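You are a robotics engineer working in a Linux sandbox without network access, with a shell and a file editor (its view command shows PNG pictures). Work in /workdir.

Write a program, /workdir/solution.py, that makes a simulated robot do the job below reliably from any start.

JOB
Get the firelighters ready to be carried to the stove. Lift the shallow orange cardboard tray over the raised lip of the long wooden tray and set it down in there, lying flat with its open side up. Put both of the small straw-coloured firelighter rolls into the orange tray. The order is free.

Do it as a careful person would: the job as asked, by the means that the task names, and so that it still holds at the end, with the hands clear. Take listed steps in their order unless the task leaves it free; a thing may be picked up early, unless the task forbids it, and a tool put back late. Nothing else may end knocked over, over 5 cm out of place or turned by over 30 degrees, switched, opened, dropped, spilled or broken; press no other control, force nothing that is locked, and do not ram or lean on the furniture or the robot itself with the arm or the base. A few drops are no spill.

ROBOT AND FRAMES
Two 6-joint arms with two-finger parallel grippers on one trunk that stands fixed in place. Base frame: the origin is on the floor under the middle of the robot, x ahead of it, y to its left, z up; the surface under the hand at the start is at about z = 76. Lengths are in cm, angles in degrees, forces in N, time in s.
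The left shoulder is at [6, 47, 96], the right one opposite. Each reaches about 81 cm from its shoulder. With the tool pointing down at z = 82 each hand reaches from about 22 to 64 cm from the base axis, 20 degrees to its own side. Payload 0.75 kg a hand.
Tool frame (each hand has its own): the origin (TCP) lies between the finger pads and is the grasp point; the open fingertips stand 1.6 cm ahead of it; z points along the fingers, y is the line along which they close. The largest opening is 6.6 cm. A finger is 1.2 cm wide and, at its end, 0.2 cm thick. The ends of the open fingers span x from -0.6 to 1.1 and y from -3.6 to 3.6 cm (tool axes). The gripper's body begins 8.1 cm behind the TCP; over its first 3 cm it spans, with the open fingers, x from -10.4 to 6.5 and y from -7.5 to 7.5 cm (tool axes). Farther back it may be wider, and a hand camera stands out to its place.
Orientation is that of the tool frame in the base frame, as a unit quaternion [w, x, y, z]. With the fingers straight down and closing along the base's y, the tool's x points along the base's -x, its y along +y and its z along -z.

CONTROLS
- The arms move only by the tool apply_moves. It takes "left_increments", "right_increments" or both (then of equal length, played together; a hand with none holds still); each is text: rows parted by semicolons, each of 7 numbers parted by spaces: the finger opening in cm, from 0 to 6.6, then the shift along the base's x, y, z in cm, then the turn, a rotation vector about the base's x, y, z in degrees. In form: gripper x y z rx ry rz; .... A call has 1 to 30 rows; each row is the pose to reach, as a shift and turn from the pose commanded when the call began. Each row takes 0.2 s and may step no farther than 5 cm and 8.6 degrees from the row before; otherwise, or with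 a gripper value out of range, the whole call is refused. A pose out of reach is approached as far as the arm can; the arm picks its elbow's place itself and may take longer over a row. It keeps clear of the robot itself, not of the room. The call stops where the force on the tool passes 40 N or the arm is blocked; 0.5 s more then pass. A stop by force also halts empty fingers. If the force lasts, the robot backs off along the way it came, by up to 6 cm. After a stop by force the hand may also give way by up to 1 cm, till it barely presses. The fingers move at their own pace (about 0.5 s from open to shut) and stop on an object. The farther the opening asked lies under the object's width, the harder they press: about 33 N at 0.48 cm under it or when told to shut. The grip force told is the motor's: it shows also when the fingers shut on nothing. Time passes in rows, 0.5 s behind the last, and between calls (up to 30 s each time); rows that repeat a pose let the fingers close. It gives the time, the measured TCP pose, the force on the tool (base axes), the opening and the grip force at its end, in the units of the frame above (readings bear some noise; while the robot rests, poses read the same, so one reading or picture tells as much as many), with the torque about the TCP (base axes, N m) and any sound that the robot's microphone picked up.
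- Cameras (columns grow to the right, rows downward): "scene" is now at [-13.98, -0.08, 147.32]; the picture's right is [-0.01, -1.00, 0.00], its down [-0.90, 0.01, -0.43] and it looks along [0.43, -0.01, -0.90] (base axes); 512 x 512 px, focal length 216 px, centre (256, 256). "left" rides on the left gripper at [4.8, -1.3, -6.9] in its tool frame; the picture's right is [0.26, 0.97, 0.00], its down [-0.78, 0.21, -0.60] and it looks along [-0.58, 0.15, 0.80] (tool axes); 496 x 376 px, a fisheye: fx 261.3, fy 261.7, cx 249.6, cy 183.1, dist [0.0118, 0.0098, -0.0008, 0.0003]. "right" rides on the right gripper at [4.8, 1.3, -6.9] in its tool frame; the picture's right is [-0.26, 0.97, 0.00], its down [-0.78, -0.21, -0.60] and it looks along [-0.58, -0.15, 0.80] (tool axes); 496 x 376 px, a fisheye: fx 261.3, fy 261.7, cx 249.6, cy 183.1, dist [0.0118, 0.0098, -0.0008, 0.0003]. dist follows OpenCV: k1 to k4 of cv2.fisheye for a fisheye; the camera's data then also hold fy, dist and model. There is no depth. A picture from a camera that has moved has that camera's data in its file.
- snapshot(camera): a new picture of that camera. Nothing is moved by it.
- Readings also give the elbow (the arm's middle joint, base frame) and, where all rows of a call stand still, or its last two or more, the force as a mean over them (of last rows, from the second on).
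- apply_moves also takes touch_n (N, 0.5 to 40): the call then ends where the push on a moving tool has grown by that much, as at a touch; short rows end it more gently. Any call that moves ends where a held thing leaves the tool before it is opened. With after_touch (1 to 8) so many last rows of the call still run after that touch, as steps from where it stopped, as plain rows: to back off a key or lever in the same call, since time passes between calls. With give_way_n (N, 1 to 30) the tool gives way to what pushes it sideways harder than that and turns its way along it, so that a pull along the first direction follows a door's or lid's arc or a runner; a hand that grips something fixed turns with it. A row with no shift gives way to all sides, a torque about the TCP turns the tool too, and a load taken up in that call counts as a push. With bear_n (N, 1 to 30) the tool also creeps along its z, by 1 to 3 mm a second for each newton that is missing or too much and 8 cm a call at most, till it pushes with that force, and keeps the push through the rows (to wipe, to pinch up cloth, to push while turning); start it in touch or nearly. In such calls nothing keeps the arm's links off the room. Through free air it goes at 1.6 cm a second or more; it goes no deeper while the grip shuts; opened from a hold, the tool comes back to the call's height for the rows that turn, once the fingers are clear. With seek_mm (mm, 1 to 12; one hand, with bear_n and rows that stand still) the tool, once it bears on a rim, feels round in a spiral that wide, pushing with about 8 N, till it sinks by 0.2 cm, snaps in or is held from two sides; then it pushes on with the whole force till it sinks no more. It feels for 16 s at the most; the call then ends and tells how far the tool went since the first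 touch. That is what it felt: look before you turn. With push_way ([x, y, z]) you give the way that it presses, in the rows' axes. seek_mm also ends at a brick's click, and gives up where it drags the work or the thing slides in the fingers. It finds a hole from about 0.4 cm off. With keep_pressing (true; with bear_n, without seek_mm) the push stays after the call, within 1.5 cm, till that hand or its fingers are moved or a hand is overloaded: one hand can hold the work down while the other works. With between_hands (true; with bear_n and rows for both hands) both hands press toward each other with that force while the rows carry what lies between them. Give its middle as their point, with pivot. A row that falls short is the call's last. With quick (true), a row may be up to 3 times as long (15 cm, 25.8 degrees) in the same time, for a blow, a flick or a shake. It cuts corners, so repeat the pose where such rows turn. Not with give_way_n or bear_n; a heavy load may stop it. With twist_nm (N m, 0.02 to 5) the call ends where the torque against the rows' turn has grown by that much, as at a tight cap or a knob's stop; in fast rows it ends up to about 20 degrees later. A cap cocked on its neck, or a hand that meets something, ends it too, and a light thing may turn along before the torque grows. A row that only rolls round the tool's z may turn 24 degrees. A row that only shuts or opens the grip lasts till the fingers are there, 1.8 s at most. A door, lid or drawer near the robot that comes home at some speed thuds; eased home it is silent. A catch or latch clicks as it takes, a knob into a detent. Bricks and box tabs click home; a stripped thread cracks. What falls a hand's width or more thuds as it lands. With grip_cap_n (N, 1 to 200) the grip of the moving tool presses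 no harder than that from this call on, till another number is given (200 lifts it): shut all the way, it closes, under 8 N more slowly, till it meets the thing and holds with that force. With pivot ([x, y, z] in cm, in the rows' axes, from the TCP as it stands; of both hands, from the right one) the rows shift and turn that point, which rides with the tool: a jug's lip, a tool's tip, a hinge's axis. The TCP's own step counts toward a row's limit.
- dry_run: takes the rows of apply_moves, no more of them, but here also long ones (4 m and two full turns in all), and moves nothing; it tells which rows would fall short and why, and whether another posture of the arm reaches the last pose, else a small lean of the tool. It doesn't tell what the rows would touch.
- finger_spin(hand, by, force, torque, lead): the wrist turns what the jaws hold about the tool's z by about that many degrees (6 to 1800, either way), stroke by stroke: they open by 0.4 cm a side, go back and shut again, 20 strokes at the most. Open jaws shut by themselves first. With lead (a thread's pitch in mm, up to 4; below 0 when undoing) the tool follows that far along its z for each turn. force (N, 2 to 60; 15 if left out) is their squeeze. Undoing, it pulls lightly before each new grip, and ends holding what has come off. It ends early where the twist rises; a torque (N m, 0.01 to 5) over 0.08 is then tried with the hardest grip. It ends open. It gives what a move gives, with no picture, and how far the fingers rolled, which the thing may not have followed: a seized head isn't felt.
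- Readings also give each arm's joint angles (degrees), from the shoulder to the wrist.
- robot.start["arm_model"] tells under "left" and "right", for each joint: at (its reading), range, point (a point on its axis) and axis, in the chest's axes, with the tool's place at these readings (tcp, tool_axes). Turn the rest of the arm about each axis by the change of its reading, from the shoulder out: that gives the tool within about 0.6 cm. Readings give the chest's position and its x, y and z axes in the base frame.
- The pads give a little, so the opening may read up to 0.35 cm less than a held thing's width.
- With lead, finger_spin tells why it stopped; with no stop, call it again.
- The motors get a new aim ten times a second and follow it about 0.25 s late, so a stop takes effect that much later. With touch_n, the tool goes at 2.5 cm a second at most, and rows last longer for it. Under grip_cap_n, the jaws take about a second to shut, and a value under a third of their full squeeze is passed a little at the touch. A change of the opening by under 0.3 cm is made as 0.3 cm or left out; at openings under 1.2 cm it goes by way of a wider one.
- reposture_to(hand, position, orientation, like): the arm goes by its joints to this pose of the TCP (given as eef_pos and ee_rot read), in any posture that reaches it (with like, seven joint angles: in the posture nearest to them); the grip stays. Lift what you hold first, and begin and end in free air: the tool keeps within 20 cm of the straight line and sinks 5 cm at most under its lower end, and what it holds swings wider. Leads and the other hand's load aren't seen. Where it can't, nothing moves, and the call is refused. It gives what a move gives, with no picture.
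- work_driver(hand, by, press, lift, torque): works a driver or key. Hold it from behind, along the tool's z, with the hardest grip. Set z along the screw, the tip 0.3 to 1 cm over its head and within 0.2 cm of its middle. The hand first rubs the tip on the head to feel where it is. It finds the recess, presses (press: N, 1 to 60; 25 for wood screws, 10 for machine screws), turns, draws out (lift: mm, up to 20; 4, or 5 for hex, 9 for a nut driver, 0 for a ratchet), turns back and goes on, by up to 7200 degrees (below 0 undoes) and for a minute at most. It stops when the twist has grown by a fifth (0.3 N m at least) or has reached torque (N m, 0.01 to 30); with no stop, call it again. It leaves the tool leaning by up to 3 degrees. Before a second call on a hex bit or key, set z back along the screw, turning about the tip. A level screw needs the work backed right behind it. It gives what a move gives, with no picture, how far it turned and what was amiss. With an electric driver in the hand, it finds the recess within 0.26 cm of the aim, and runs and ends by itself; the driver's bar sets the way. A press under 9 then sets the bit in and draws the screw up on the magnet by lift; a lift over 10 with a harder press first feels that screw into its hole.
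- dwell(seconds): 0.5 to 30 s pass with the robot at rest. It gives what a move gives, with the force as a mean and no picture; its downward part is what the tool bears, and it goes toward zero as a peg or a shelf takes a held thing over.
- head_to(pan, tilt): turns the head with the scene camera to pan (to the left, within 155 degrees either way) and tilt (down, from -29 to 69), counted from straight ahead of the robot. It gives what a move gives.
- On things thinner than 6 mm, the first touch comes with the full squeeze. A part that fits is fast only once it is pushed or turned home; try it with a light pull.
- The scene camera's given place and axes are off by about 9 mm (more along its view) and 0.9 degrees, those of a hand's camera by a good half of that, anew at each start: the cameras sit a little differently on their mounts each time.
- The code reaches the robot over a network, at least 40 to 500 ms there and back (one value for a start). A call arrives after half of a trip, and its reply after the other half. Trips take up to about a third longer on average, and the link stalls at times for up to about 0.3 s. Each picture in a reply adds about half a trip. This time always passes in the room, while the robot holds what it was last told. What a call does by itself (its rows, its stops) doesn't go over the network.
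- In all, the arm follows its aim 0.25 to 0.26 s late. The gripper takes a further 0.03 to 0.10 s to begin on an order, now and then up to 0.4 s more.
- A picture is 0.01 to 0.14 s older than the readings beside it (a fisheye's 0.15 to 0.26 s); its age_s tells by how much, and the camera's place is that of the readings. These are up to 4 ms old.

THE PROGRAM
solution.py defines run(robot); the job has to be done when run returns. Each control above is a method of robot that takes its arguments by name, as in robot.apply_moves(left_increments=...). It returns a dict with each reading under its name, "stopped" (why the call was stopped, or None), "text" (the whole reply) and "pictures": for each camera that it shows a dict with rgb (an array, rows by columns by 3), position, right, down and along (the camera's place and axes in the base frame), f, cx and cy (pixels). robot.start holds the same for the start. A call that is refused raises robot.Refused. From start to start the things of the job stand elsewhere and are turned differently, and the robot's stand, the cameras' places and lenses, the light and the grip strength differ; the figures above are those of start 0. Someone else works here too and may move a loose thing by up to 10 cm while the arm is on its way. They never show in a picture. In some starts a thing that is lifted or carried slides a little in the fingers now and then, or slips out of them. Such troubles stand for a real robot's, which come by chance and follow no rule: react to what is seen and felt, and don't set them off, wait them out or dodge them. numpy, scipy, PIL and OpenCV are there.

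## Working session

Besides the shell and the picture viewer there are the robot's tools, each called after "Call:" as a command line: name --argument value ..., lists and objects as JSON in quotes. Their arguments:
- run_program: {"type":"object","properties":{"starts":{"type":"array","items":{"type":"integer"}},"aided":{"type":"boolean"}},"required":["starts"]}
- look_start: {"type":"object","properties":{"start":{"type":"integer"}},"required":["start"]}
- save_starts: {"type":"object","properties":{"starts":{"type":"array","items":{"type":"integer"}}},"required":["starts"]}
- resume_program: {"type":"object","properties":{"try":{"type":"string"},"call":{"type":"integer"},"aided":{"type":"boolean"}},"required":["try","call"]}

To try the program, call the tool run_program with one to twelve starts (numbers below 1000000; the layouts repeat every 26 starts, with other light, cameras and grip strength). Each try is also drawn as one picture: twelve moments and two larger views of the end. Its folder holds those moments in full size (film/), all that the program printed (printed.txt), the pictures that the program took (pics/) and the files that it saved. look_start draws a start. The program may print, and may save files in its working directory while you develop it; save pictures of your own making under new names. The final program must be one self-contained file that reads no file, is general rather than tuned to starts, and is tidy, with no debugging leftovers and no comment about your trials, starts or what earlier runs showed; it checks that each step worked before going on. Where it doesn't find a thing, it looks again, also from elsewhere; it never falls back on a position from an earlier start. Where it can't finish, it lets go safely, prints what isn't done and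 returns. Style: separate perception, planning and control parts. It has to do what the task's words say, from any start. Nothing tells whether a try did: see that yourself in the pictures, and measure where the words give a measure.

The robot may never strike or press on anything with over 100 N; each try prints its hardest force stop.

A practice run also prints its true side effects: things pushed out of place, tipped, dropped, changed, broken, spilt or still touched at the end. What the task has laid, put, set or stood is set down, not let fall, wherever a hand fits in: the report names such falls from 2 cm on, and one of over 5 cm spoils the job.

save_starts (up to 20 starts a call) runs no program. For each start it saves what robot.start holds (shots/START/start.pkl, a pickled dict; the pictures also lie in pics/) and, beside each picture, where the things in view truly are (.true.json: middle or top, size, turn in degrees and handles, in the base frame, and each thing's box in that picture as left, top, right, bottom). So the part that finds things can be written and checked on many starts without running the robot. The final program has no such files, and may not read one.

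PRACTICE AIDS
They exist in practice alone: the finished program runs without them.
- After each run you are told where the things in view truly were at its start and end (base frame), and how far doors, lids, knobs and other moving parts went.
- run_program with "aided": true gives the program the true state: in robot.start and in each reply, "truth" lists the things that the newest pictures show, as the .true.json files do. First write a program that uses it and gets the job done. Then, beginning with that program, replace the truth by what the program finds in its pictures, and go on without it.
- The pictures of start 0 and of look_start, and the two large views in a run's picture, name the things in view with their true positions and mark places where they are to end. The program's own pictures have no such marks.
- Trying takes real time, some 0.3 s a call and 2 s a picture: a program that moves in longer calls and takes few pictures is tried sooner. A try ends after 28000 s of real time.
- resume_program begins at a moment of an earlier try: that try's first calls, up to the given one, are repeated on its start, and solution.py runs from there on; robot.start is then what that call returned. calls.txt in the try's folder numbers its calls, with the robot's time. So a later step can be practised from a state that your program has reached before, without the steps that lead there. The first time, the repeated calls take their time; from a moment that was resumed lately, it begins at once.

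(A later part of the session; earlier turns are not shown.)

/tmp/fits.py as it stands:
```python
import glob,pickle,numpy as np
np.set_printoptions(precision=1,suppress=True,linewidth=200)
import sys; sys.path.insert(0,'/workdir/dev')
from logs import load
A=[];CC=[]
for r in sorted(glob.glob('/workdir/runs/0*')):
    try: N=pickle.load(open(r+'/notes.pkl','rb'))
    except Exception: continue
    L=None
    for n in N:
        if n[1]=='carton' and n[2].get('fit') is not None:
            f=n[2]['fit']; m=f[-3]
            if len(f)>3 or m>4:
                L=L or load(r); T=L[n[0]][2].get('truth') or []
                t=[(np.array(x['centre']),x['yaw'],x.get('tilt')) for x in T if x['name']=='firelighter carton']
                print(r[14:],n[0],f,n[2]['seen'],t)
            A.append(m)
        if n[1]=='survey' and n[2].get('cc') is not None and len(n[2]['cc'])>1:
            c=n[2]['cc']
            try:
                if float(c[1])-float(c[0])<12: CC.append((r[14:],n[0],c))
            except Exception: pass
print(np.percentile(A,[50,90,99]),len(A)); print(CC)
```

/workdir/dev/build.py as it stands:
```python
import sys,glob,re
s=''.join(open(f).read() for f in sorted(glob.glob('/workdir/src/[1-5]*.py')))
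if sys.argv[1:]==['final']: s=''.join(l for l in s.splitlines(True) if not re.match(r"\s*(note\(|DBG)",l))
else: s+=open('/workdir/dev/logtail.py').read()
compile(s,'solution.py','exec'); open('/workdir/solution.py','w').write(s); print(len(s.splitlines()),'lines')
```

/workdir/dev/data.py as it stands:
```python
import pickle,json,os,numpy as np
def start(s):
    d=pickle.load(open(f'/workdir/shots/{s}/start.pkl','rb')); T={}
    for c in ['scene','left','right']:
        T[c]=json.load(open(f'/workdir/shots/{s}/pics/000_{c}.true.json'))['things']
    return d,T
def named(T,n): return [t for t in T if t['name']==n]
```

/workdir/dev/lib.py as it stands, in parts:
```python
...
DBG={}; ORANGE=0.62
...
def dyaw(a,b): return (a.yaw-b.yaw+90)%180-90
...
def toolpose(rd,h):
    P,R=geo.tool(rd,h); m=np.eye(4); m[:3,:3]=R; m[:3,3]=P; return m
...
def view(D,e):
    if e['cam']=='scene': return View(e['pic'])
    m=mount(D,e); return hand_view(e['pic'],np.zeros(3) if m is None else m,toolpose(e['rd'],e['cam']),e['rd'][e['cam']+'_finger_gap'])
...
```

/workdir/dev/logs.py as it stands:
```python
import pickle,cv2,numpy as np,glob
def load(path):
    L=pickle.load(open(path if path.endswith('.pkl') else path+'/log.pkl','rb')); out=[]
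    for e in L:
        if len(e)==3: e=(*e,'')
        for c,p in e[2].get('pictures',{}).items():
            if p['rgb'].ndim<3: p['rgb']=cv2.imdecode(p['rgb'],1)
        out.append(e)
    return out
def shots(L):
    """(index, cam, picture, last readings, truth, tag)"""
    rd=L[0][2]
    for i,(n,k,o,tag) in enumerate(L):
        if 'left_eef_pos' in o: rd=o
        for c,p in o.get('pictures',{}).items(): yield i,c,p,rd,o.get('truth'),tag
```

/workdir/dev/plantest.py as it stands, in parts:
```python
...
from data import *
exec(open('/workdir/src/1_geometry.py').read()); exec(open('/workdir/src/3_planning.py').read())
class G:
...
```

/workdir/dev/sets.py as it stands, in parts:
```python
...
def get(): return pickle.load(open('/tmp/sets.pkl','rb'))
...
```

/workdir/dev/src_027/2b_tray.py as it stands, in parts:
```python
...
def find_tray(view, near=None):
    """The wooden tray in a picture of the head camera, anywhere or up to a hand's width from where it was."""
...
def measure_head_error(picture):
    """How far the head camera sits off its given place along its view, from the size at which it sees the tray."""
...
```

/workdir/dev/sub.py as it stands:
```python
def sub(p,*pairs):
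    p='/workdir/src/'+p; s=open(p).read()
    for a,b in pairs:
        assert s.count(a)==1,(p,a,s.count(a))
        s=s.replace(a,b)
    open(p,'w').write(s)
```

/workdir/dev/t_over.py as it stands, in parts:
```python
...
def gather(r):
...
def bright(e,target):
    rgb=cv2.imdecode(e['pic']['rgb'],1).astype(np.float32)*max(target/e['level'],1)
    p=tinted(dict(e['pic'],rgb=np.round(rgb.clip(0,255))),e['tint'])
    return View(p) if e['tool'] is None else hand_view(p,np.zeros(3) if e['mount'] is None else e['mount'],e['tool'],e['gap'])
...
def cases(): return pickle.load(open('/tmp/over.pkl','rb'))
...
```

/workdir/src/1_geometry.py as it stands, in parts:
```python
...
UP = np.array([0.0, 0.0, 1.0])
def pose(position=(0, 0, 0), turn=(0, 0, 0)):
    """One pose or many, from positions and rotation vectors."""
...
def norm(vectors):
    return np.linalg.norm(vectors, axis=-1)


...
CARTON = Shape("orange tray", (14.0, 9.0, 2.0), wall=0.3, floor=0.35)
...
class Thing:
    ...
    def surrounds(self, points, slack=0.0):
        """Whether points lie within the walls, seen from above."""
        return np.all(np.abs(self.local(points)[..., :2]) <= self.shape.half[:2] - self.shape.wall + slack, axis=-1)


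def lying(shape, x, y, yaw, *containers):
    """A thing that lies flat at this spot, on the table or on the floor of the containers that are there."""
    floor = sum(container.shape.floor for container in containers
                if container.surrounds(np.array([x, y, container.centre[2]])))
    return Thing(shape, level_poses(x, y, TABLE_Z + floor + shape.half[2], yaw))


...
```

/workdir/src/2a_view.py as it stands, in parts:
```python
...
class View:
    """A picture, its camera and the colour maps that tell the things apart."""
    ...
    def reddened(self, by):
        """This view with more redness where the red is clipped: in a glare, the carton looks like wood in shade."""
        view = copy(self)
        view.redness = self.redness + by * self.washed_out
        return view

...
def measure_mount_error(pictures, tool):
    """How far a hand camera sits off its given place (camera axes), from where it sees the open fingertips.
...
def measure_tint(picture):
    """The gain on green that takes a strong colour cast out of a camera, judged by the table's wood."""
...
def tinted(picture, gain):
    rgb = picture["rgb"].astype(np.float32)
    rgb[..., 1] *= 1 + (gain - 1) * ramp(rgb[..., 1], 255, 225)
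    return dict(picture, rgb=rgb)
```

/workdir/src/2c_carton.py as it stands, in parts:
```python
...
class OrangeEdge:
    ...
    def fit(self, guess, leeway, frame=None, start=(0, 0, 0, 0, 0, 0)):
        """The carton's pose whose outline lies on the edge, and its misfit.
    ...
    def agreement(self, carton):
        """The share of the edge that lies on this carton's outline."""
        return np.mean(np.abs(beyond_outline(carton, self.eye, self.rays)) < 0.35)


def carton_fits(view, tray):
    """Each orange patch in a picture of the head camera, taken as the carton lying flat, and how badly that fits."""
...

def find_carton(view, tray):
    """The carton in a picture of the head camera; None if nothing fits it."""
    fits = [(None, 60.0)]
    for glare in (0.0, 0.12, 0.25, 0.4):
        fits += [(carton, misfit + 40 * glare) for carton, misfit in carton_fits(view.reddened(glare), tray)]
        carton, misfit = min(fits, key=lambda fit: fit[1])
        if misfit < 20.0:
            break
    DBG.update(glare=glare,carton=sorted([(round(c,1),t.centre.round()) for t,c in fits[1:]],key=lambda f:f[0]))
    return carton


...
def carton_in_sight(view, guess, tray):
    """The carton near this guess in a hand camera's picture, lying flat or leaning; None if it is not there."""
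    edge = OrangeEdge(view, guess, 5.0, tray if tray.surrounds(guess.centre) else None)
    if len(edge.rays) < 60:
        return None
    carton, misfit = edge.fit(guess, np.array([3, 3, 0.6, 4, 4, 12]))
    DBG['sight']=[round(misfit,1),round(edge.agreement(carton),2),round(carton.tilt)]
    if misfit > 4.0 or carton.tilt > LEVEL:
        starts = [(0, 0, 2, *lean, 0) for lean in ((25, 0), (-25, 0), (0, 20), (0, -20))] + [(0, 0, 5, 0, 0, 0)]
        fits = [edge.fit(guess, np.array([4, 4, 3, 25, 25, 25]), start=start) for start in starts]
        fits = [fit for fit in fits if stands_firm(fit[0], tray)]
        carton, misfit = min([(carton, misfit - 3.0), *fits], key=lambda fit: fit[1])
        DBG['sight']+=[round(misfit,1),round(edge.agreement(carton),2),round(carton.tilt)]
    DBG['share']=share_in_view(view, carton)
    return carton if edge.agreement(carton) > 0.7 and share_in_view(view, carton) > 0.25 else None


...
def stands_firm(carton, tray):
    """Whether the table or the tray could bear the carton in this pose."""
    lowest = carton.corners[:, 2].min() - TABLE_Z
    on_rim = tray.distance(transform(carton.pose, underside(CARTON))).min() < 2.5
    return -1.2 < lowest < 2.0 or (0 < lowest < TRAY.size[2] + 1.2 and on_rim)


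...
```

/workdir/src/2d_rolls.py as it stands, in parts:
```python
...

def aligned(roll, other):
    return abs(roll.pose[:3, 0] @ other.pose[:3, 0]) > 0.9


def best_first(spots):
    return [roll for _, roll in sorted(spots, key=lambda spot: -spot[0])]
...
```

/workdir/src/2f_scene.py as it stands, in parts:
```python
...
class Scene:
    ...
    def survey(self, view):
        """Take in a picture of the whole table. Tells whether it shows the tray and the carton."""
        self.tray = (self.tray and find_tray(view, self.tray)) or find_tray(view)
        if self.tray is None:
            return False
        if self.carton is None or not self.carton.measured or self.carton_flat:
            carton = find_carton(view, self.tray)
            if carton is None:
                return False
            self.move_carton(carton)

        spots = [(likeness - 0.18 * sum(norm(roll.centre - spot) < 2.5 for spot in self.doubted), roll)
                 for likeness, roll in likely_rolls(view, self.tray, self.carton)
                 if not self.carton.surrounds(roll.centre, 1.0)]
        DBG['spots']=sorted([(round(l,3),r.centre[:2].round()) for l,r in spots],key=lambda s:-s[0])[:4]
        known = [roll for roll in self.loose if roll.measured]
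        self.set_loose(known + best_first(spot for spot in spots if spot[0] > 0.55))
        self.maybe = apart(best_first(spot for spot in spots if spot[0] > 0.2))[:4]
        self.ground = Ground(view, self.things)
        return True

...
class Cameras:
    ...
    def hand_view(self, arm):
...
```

```bash
cd /workdir && sed -i "s/if n\[1\]=='carton' and n\[2\].get('fit') is not None:/if n[1]=='carton' and n[2].get('fit') is not None and len(n[2]['fit'])>=3:/" /tmp/fits.py && python /tmp/fits.py | cut -c1-700 | tail -n +9 | grep -v 038_start2077 
```

```text
010_start10 9 [37.0, 0.8, 1.0, 34.0, 0.8, 1.0] ([43.1, -9.7, 77.7], 148, 1) [(array([ 32.7, -13.4,  77. ]), -29.0, 0)]
010_start2 93 [36.3, 0.6, 5.0, 10.2, 1.0, 79.0] ([48.1, 7.5, 82.5], 126, 79) [(array([49.1, 12.3, 77.8]), -90.0, 0)]
010_start2 95 [41.1, 0.8, 66.0, 10.8, 0.9, 80.0] ([49.1, 5.2, 83.5], 120, 80) [(array([49.1, 12.3, 77.8]), -90.0, 0)]
015_start43 28 [55.9, 0.4, 3.0, 17.2, 0.8, 43.0] ([32.7, -12.1, 82.1], 18, 43) [(array([ 37.2, -18. ,  77. ]), 90.0, 0)]
015_start43 30 [20.5, 1.0, 33.0, 17.5, 1.0, 33.0] ([37.5, -12.2, 86.7], 2, 33) [(array([ 37.2, -18. ,  77. ]), 90.0, 0)]
015_start43 35 [69.9, 0.3, 33.0, 66.9, 0.3, 33.0] None [(array([ 37.2, -18. ,  77. ]), 90.0, 0)]
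018_start45 30 [60.2, 0.3, 5.0, 1.1, 1.0, 14.0] ([56.3, 0.2, 79.0], 104, 14) [(array([58.6,  1.3, 77. ]), -67.0, 0)]
018_start45 32 [4.0, 1.0, 15.0, 0.9, 1.0, 4.0] ([59.2, 0.3, 76.6], 110, 4) [(array([58.6,  1.3, 77. ]), -67.0, 0)]
037_start1005 6 [5.6, 0.9, 1.0, 2.6, 0.9, 1.0] ([46.7, -12.3, 76.4], 89, 1) [(array([ 46.2, -12.3,  77. ]), 91.0, 0)]
037_start2041 8 [75.8, 0.2, 4.0, 72.8, 0.2, 4.0] None [(array([ 36.7, -18.9,  77. ]), -28.0, 0)]
037_start2047 60 [10.7, 1.0, 14.0, 0.9, 1.0, 17.0] ([45.3, -0.1, 78.8], 84, 17) [(array([44.8,  0.3, 79.2]), -91.0, 19)]
037_start2047 62 [0.6, 1.0, 18.0, -2.4, 1.0, 18.0] ([44.9, 0.1, 78.9], 84, 18) [(array([44.8,  0.3, 79.2]), -91.0, 19)]
037_start2060 48 [19.8, 0.9, 12.0, 1.1, 1.0, 26.0] ([32.5, -5.2, 79.0], -168, 26) [(array([33. , -5.2, 78.8]), -170.0, 25)]
037_start2060 59 [3.1, 1.0, 27.0, 0.1, 1.0, 27.0] ([33.4, -4.6, 78.6], -173, 27) [(array([33. , -5.2, 78.8]), -170.0, 25)]
037_start2060 61 [0.3, 1.0, 27.0, -2.7, 1.0, 27.0] ([32.5, -5.3, 78.5], -173, 27) [(array([33. , -5.2, 78.8]), -170.0, 25)]
038_start1005 6 [5.6, 0.9, 1.0, 2.6, 0.9, 1.0] ([46.8, -12.4, 76.4], 90, 1) [(array([ 46.2, -12.3,  77. ]), 91.0, 0)]
038_start1005 8 [67.2, 0.2, 5.0, 64.2, 0.2, 5.0] None [(array([ 37.7, -14.6,  77. ]), 90.0, 0)]
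038_start2041 8 [18.1, 1.0, 0.0, 1.6, 1.0, 3.0] None [(array([ 44. , -12.1,  77. ]), -27.0, 0)]
038_start2060 48 [15.9, 0.9, 9.0, 1.1, 1.0, 26.0] ([32.5, -5.4, 79.0], -165, 26) [(array([33. , -5.5, 78.8]), -167.0, 25)]
038_start2060 59 [2.8, 1.0, 27.0, -0.2, 1.0, 27.0] ([33.4, -4.9, 78.6], -170, 27) [(array([33. , -5.5, 78.8]), -167.0, 25)]
038_start2060 61 [0.4, 1.0, 27.0, -2.6, 1.0, 27.0] ([32.4, -5.6, 78.5], -170, 27) [(array([33. , -5.5, 78.8]), -167.0, 25)]
[ 0.7  1.6 33.9] 803
[('007_start3', 134, [1.8, 11.9]), ('008_start4', 120, [6.3, 16.2]), ('008_start4', 125, [5.2, 15.0]), ('008_start4', 152, [7.1, 16.7]), ('008_start4', 158, [7.8, 17.6]), ('008_start4', 164, [7.2, 15.5]), ('008_start4', 176, [7.4, 16.9]), ('008_start4', 180, [9.9, 17.7]), ('008_start4', 184, [7.7, 17.0]), ('008_start4', 190, [7.3, 17.1]), ('008_start9', 4, [1.8, 12.2]), ('008_start9', 50, [1.7, 11.8]), ('008_start9', 69, [2.7, 12.8]), ('008_start9', 83, [2.6, 12.6]), ('008_start9', 99, [2.7, 12.8]), ('008_start9', 103, [2.6, 12.7]), ('008_start9', 107, [2.5, 12.5]), ('008_start9', 126, [2.3, 12.4]), ('008_start9', 130, [2.7, 12.7]), ('008_start9', 153, [3.8, 13.6]), ('008_start9', 157, [3.4,
```

```bash
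cd /workdir && PYTHONPATH=dev python - <<'EOF'
from sub import sub
sub('2c_carton.py',
('''def find_carton(view, tray):
    """The carton in a picture of the head camera; None if nothing fits it."""
    fits = [(None, 60.0)]
    for glare in (0.0, 0.12, 0.25, 0.4):
        fits += [(carton, misfit + 40 * glare) for carton, misfit in carton_fits(view.reddened(glare), tray)]
''','''def find_carton(view, tray, known=None):
    """The carton in a picture of the head camera; None if nothing fits it.

    A roll in it may cut off a square patch that fits either way round, so unlikely poses get a handicap.
    """
    def handicap(carton):
        through_wall = tray.surrounds(carton.corners).any() and not tray.surrounds(carton.corners, 1.3).all()
        turned = known is not None and known.measured and not aligned(carton, known)
        return 8.0 * through_wall + 8.0 * turned

    fits = [(None, np.inf)]
    for glare in (0.0, 0.12, 0.25, 0.4):
        fits += [(carton, misfit + 40 * glare + handicap(carton))
                 for carton, misfit in carton_fits(view.reddened(glare), tray) if misfit + 40 * glare < 60]
'''),
('''    carton, misfit = edge.fit(guess, np.array([3, 3, 0.6, 4, 4, 12]))
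    DBG['sight']=[round(misfit,1),round(edge.agreement(carton),2),round(carton.tilt)]
''','''    lying_flat = np.array([3, 3, 0.6, 4, 4, 12])
    carton, misfit = edge.fit(guess, lying_flat)
    DBG['sight']=[round(misfit,1),round(edge.agreement(carton),2),round(carton.tilt)]
'''),
('''        fits = [fit for fit in fits if stands_firm(fit[0], tray)]
''','''        fits.append(edge.fit(Thing(CARTON, guess.pose @ pose(turn=90 * UP)), lying_flat))
        fits = [fit for fit in fits if fit[1] < 9.0 and stands_firm(fit[0], tray)]
'''))
sub('2d_rolls.py',('''def aligned(roll, other):
    return abs(roll.pose[:3, 0] @ other.pose[:3, 0]) > 0.9


''',''))
sub('1_geometry.py',('''def lying(shape,''','''def aligned(thing, other):
    return abs(thing.pose[:3, 0] @ other.pose[:3, 0]) > 0.9


def lying(shape,'''))
sub('2f_scene.py',("carton = find_carton(view, self.tray)","carton = find_carton(view, self.tray, self.carton)"))
EOF
cat > /tmp/c48.py <<'EOF'
import sys; sys.path.insert(0,'/workdir/dev')
from lib import *
from logs import load,shots
import pickle
L=load('/workdir/runs/038_start2077'); tint={c:measure_tint(p) for c,p in L[0][2]['pictures'].items()}
N=pickle.load(open('/workdir/runs/038_start2077/notes.pkl','rb')); he=None; me={}
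NC={n[0]:n[2] for n in N if n[1]=='carton'}
for i,c,p,rd,T,tag in shots(L):
    if c=='scene':
        if i and he is None: he=measure_head_error(tinted(p,tint[c]))
        if i>=48 and i<80:
            v=View(tinted(p,tint[c]),(0,0,he or 0)); tr=find_tray(v); f=find_carton(v,tr); print(i,f.centre,round(f.yaw),DBG['carton'])
    elif i>=50 and i in NC:
        tp=toolpose(rd,c)
        if me.get(c) is None: me[c]=measure_mount_error([L[0][2]['pictures'][c],p],tp)
        q=tinted(p,tint[c]); q['position']=q['position']-np.array([-1.2,.6,0])
        v=hand_view(q,np.zeros(3) if me[c] is None else me[c],tp,rd[c+'_finger_gap'])
        g=lying(CARTON,40.9,3.4,177,tr); s=carton_in_sight(v,g,tr); print(i,c,s and (s.centre,round(s.yaw),round(s.tilt)),DBG.get('sight'))
EOF
python /tmp/c48.py
```

```text
48 [43.71  5.43 77.8 ] 89 [(np.float64(5.3), array([44.,  5., 78.])), (np.float64(10.0), array([41.,  3., 78.]))]
50 left (array([44.72,  5.79, 77.78]), -95, 2) [np.float64(63.6), np.float64(0.43), 1, np.float64(2.3), np.float64(0.99), 2]
52 left (array([45.64,  5.63, 77.54]), -94, 5) [np.float64(32.6), np.float64(0.66), 1, np.float64(7.7), np.float64(0.94), 5]
55 [43.88  5.43 77.8 ] 87 [(np.float64(5.9), array([44.,  5., 78.])), (np.float64(9.7), array([41.,  3., 78.]))]
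57 left (array([44.71,  5.87, 77.79]), -95, 2) [np.float64(41.3), np.float64(0.69), 1, np.float64(1.9), np.float64(1.0), 2]
59 [43.83  5.43 77.8 ] 87 [(np.float64(5.7), array([44.,  5., 78.])), (np.float64(9.8), array([41.,  3., 78.]))]
62 left (array([44.1 ,  5.73, 77.72]), -95, 1) [np.float64(40.2), np.float64(0.91), 12, np.float64(2.4), np.float64(0.99), 1]
64 left (array([43.94,  5.94, 77.56]), -95, 2) [np.float64(46.1), np.float64(0.85), 12, np.float64(4.7), np.float64(0.95), 2]
66 left (array([43.81,  5.98, 77.46]), -95, 2) [np.float64(41.3), np.float64(0.97), 9, np.float64(4.6), np.float64(0.94), 2]
70 [43.86  5.44 77.8 ] 87 [(np.float64(6.0), array([44.,  5., 78.])), (np.float64(9.8), array([41.,  3., 78.]))]
73 left (array([44.09,  5.82, 77.72]), -95, 2) [np.float64(43.3), np.float64(0.73), 1, np.float64(1.8), np.float64(1.0), 2]
77 [43.84  5.42 77.8 ] 87 [(np.float64(5.7), array([44.,  5., 78.])), (np.float64(9.8), array([41.,  3., 78.]))]
80 right (array([43.34,  5.93, 77.31]), -91, 1) [np.float64(59.0), np.float64(0.61), 1, np.float64(2.5), np.float64(0.98), 1]
85 left (array([44.26,  6.1 , 77.62]), -95, 1) [np.float64(78.5), np.float64(0.47), 2, np.float64(1.7), np.float64(1.0), 1]
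122 left (array([44.21,  6.03, 77.64]), -95, 1) [np.float64(69.7), np.float64(0.3), 3, np.float64(1.6), np.float64(1.0), 1]
135 left (array([44.23,  6.08, 77.47]), -95, 1) [np.float64(79.2), np.float64(0.26), 1, np.float64(1.8), np.float64(1.0), 1]
```

```bash
cd /workdir && cat > dev/t_in.py <<'EOF'
from t_over import *
def job3(a):
    e,level,he=a
    v=bright(e,level); v.eye=v.eye+he*v.axes[2]
    ca,tr=Thing(CARTON,e['carton']),Thing(TRAY,e['tray'])
    t=find_tray(v,tr) or find_tray(v)
    if t is None: return (e['id'],level,99,99,[])
    c=find_carton(v,t)
    if c is None: return (e['id'],level,88,88,[])
    return (e['id'],level,norm(((c.centre-t.centre)-(ca.centre-tr.centre))[:2]),abs(dyaw(c,ca)),[x[0] for x in DBG['carton']][:3])
if __name__=='__main__':
    cv2.setNumThreads(1)
    C=[e for e in cases() if e['kind']=='survey_in']
    C+=[e for r in sorted(glob.glob('/workdir/runs/03[78]*')) for e in gather(r) if e['kind']=='survey_in']
    print(len(C))
    with Pool(2) as p: R=p.map(job3,[(e,l,0.0) for e in C for l in (0,170)])
    A=np.array([r[2:4] for r in R]); print(np.percentile(A,[50,90,99],axis=0))
    for r in R:
        if r[2]>1.3 or r[3]>9: print(r[0],r[1],np.array(r[2:4]),np.array(r[4]))
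EOF
cd dev && time python t_in.py
```

```text
290
[[0.4  0.93]
 [0.89 2.24]
 [2.1  6.65]]
010-9:53 0 [1.41 0.73] [ 4.7 14.7]
015-36:30 0 [1.6  3.11] [ 7.7 17.4]
015-36:30 170 [1.6  3.11] [ 7.7 17.4]
037-2077:76 170 [1.55 6.57] [12.6 22.4]
037-84:41 0 [2.1  3.08] [21.8 21.9 26. ]
037-84:41 170 [2.1  3.08] [21.8 21.9 26. ]
037-84:45 0 [2.77 0.58] [20.6 24.4 37.7]
037-84:45 170 [2.77 0.58] [20.6 24.4 37.7]
037-84:51 0 [2.07 6.98] [21.2 24.4 36.6]
037-84:51 170 [2.07 6.98] [21.2 24.4 36.6]
037-84:53 0 [1.41 8.71] [20.7 22.2 23.4]
037-84:53 170 [1.41 8.71] [20.7 22.2 23.4]
037-84:55 0 [2.22 7.97] [19.6 33.4 40.5]
037-84:55 170 [2.22 7.97] [19.6 33.4 40.5]
037-84:57 0 [1.37 1.79] [17.8 26.5 41.8]
037-84:57 170 [1.37 1.79] [17.8 26.5 41.8]
037-84:84 0 [2.03 5.48] [16.6 20.1 38.3]
037-84:84 170 [2.03 5.48] [16.6 20.1 38.3]
038-2041:56 170 [1.67 2.87] [16.4 26.4]
038-2077:118 170 [11.15  5.55] [31.4 34.7 38.5]
real	3m1.213s
user	5m43.266s
sys	0m1.261s
```

```bash
cd /workdir && python dev/build.py final && python dev/lint.py; grep -n "DBG\|note(\|open(\|truth" solution.py; awk 'length>120' solution.py; wc -l solution.py; cp solution.py dev/final_039.py; rm -rf dev/src_039; cp -r src dev/src_039
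```

```text
1859 lines
unused global run
undefined corner
undefined bit
1859 solution.py
```

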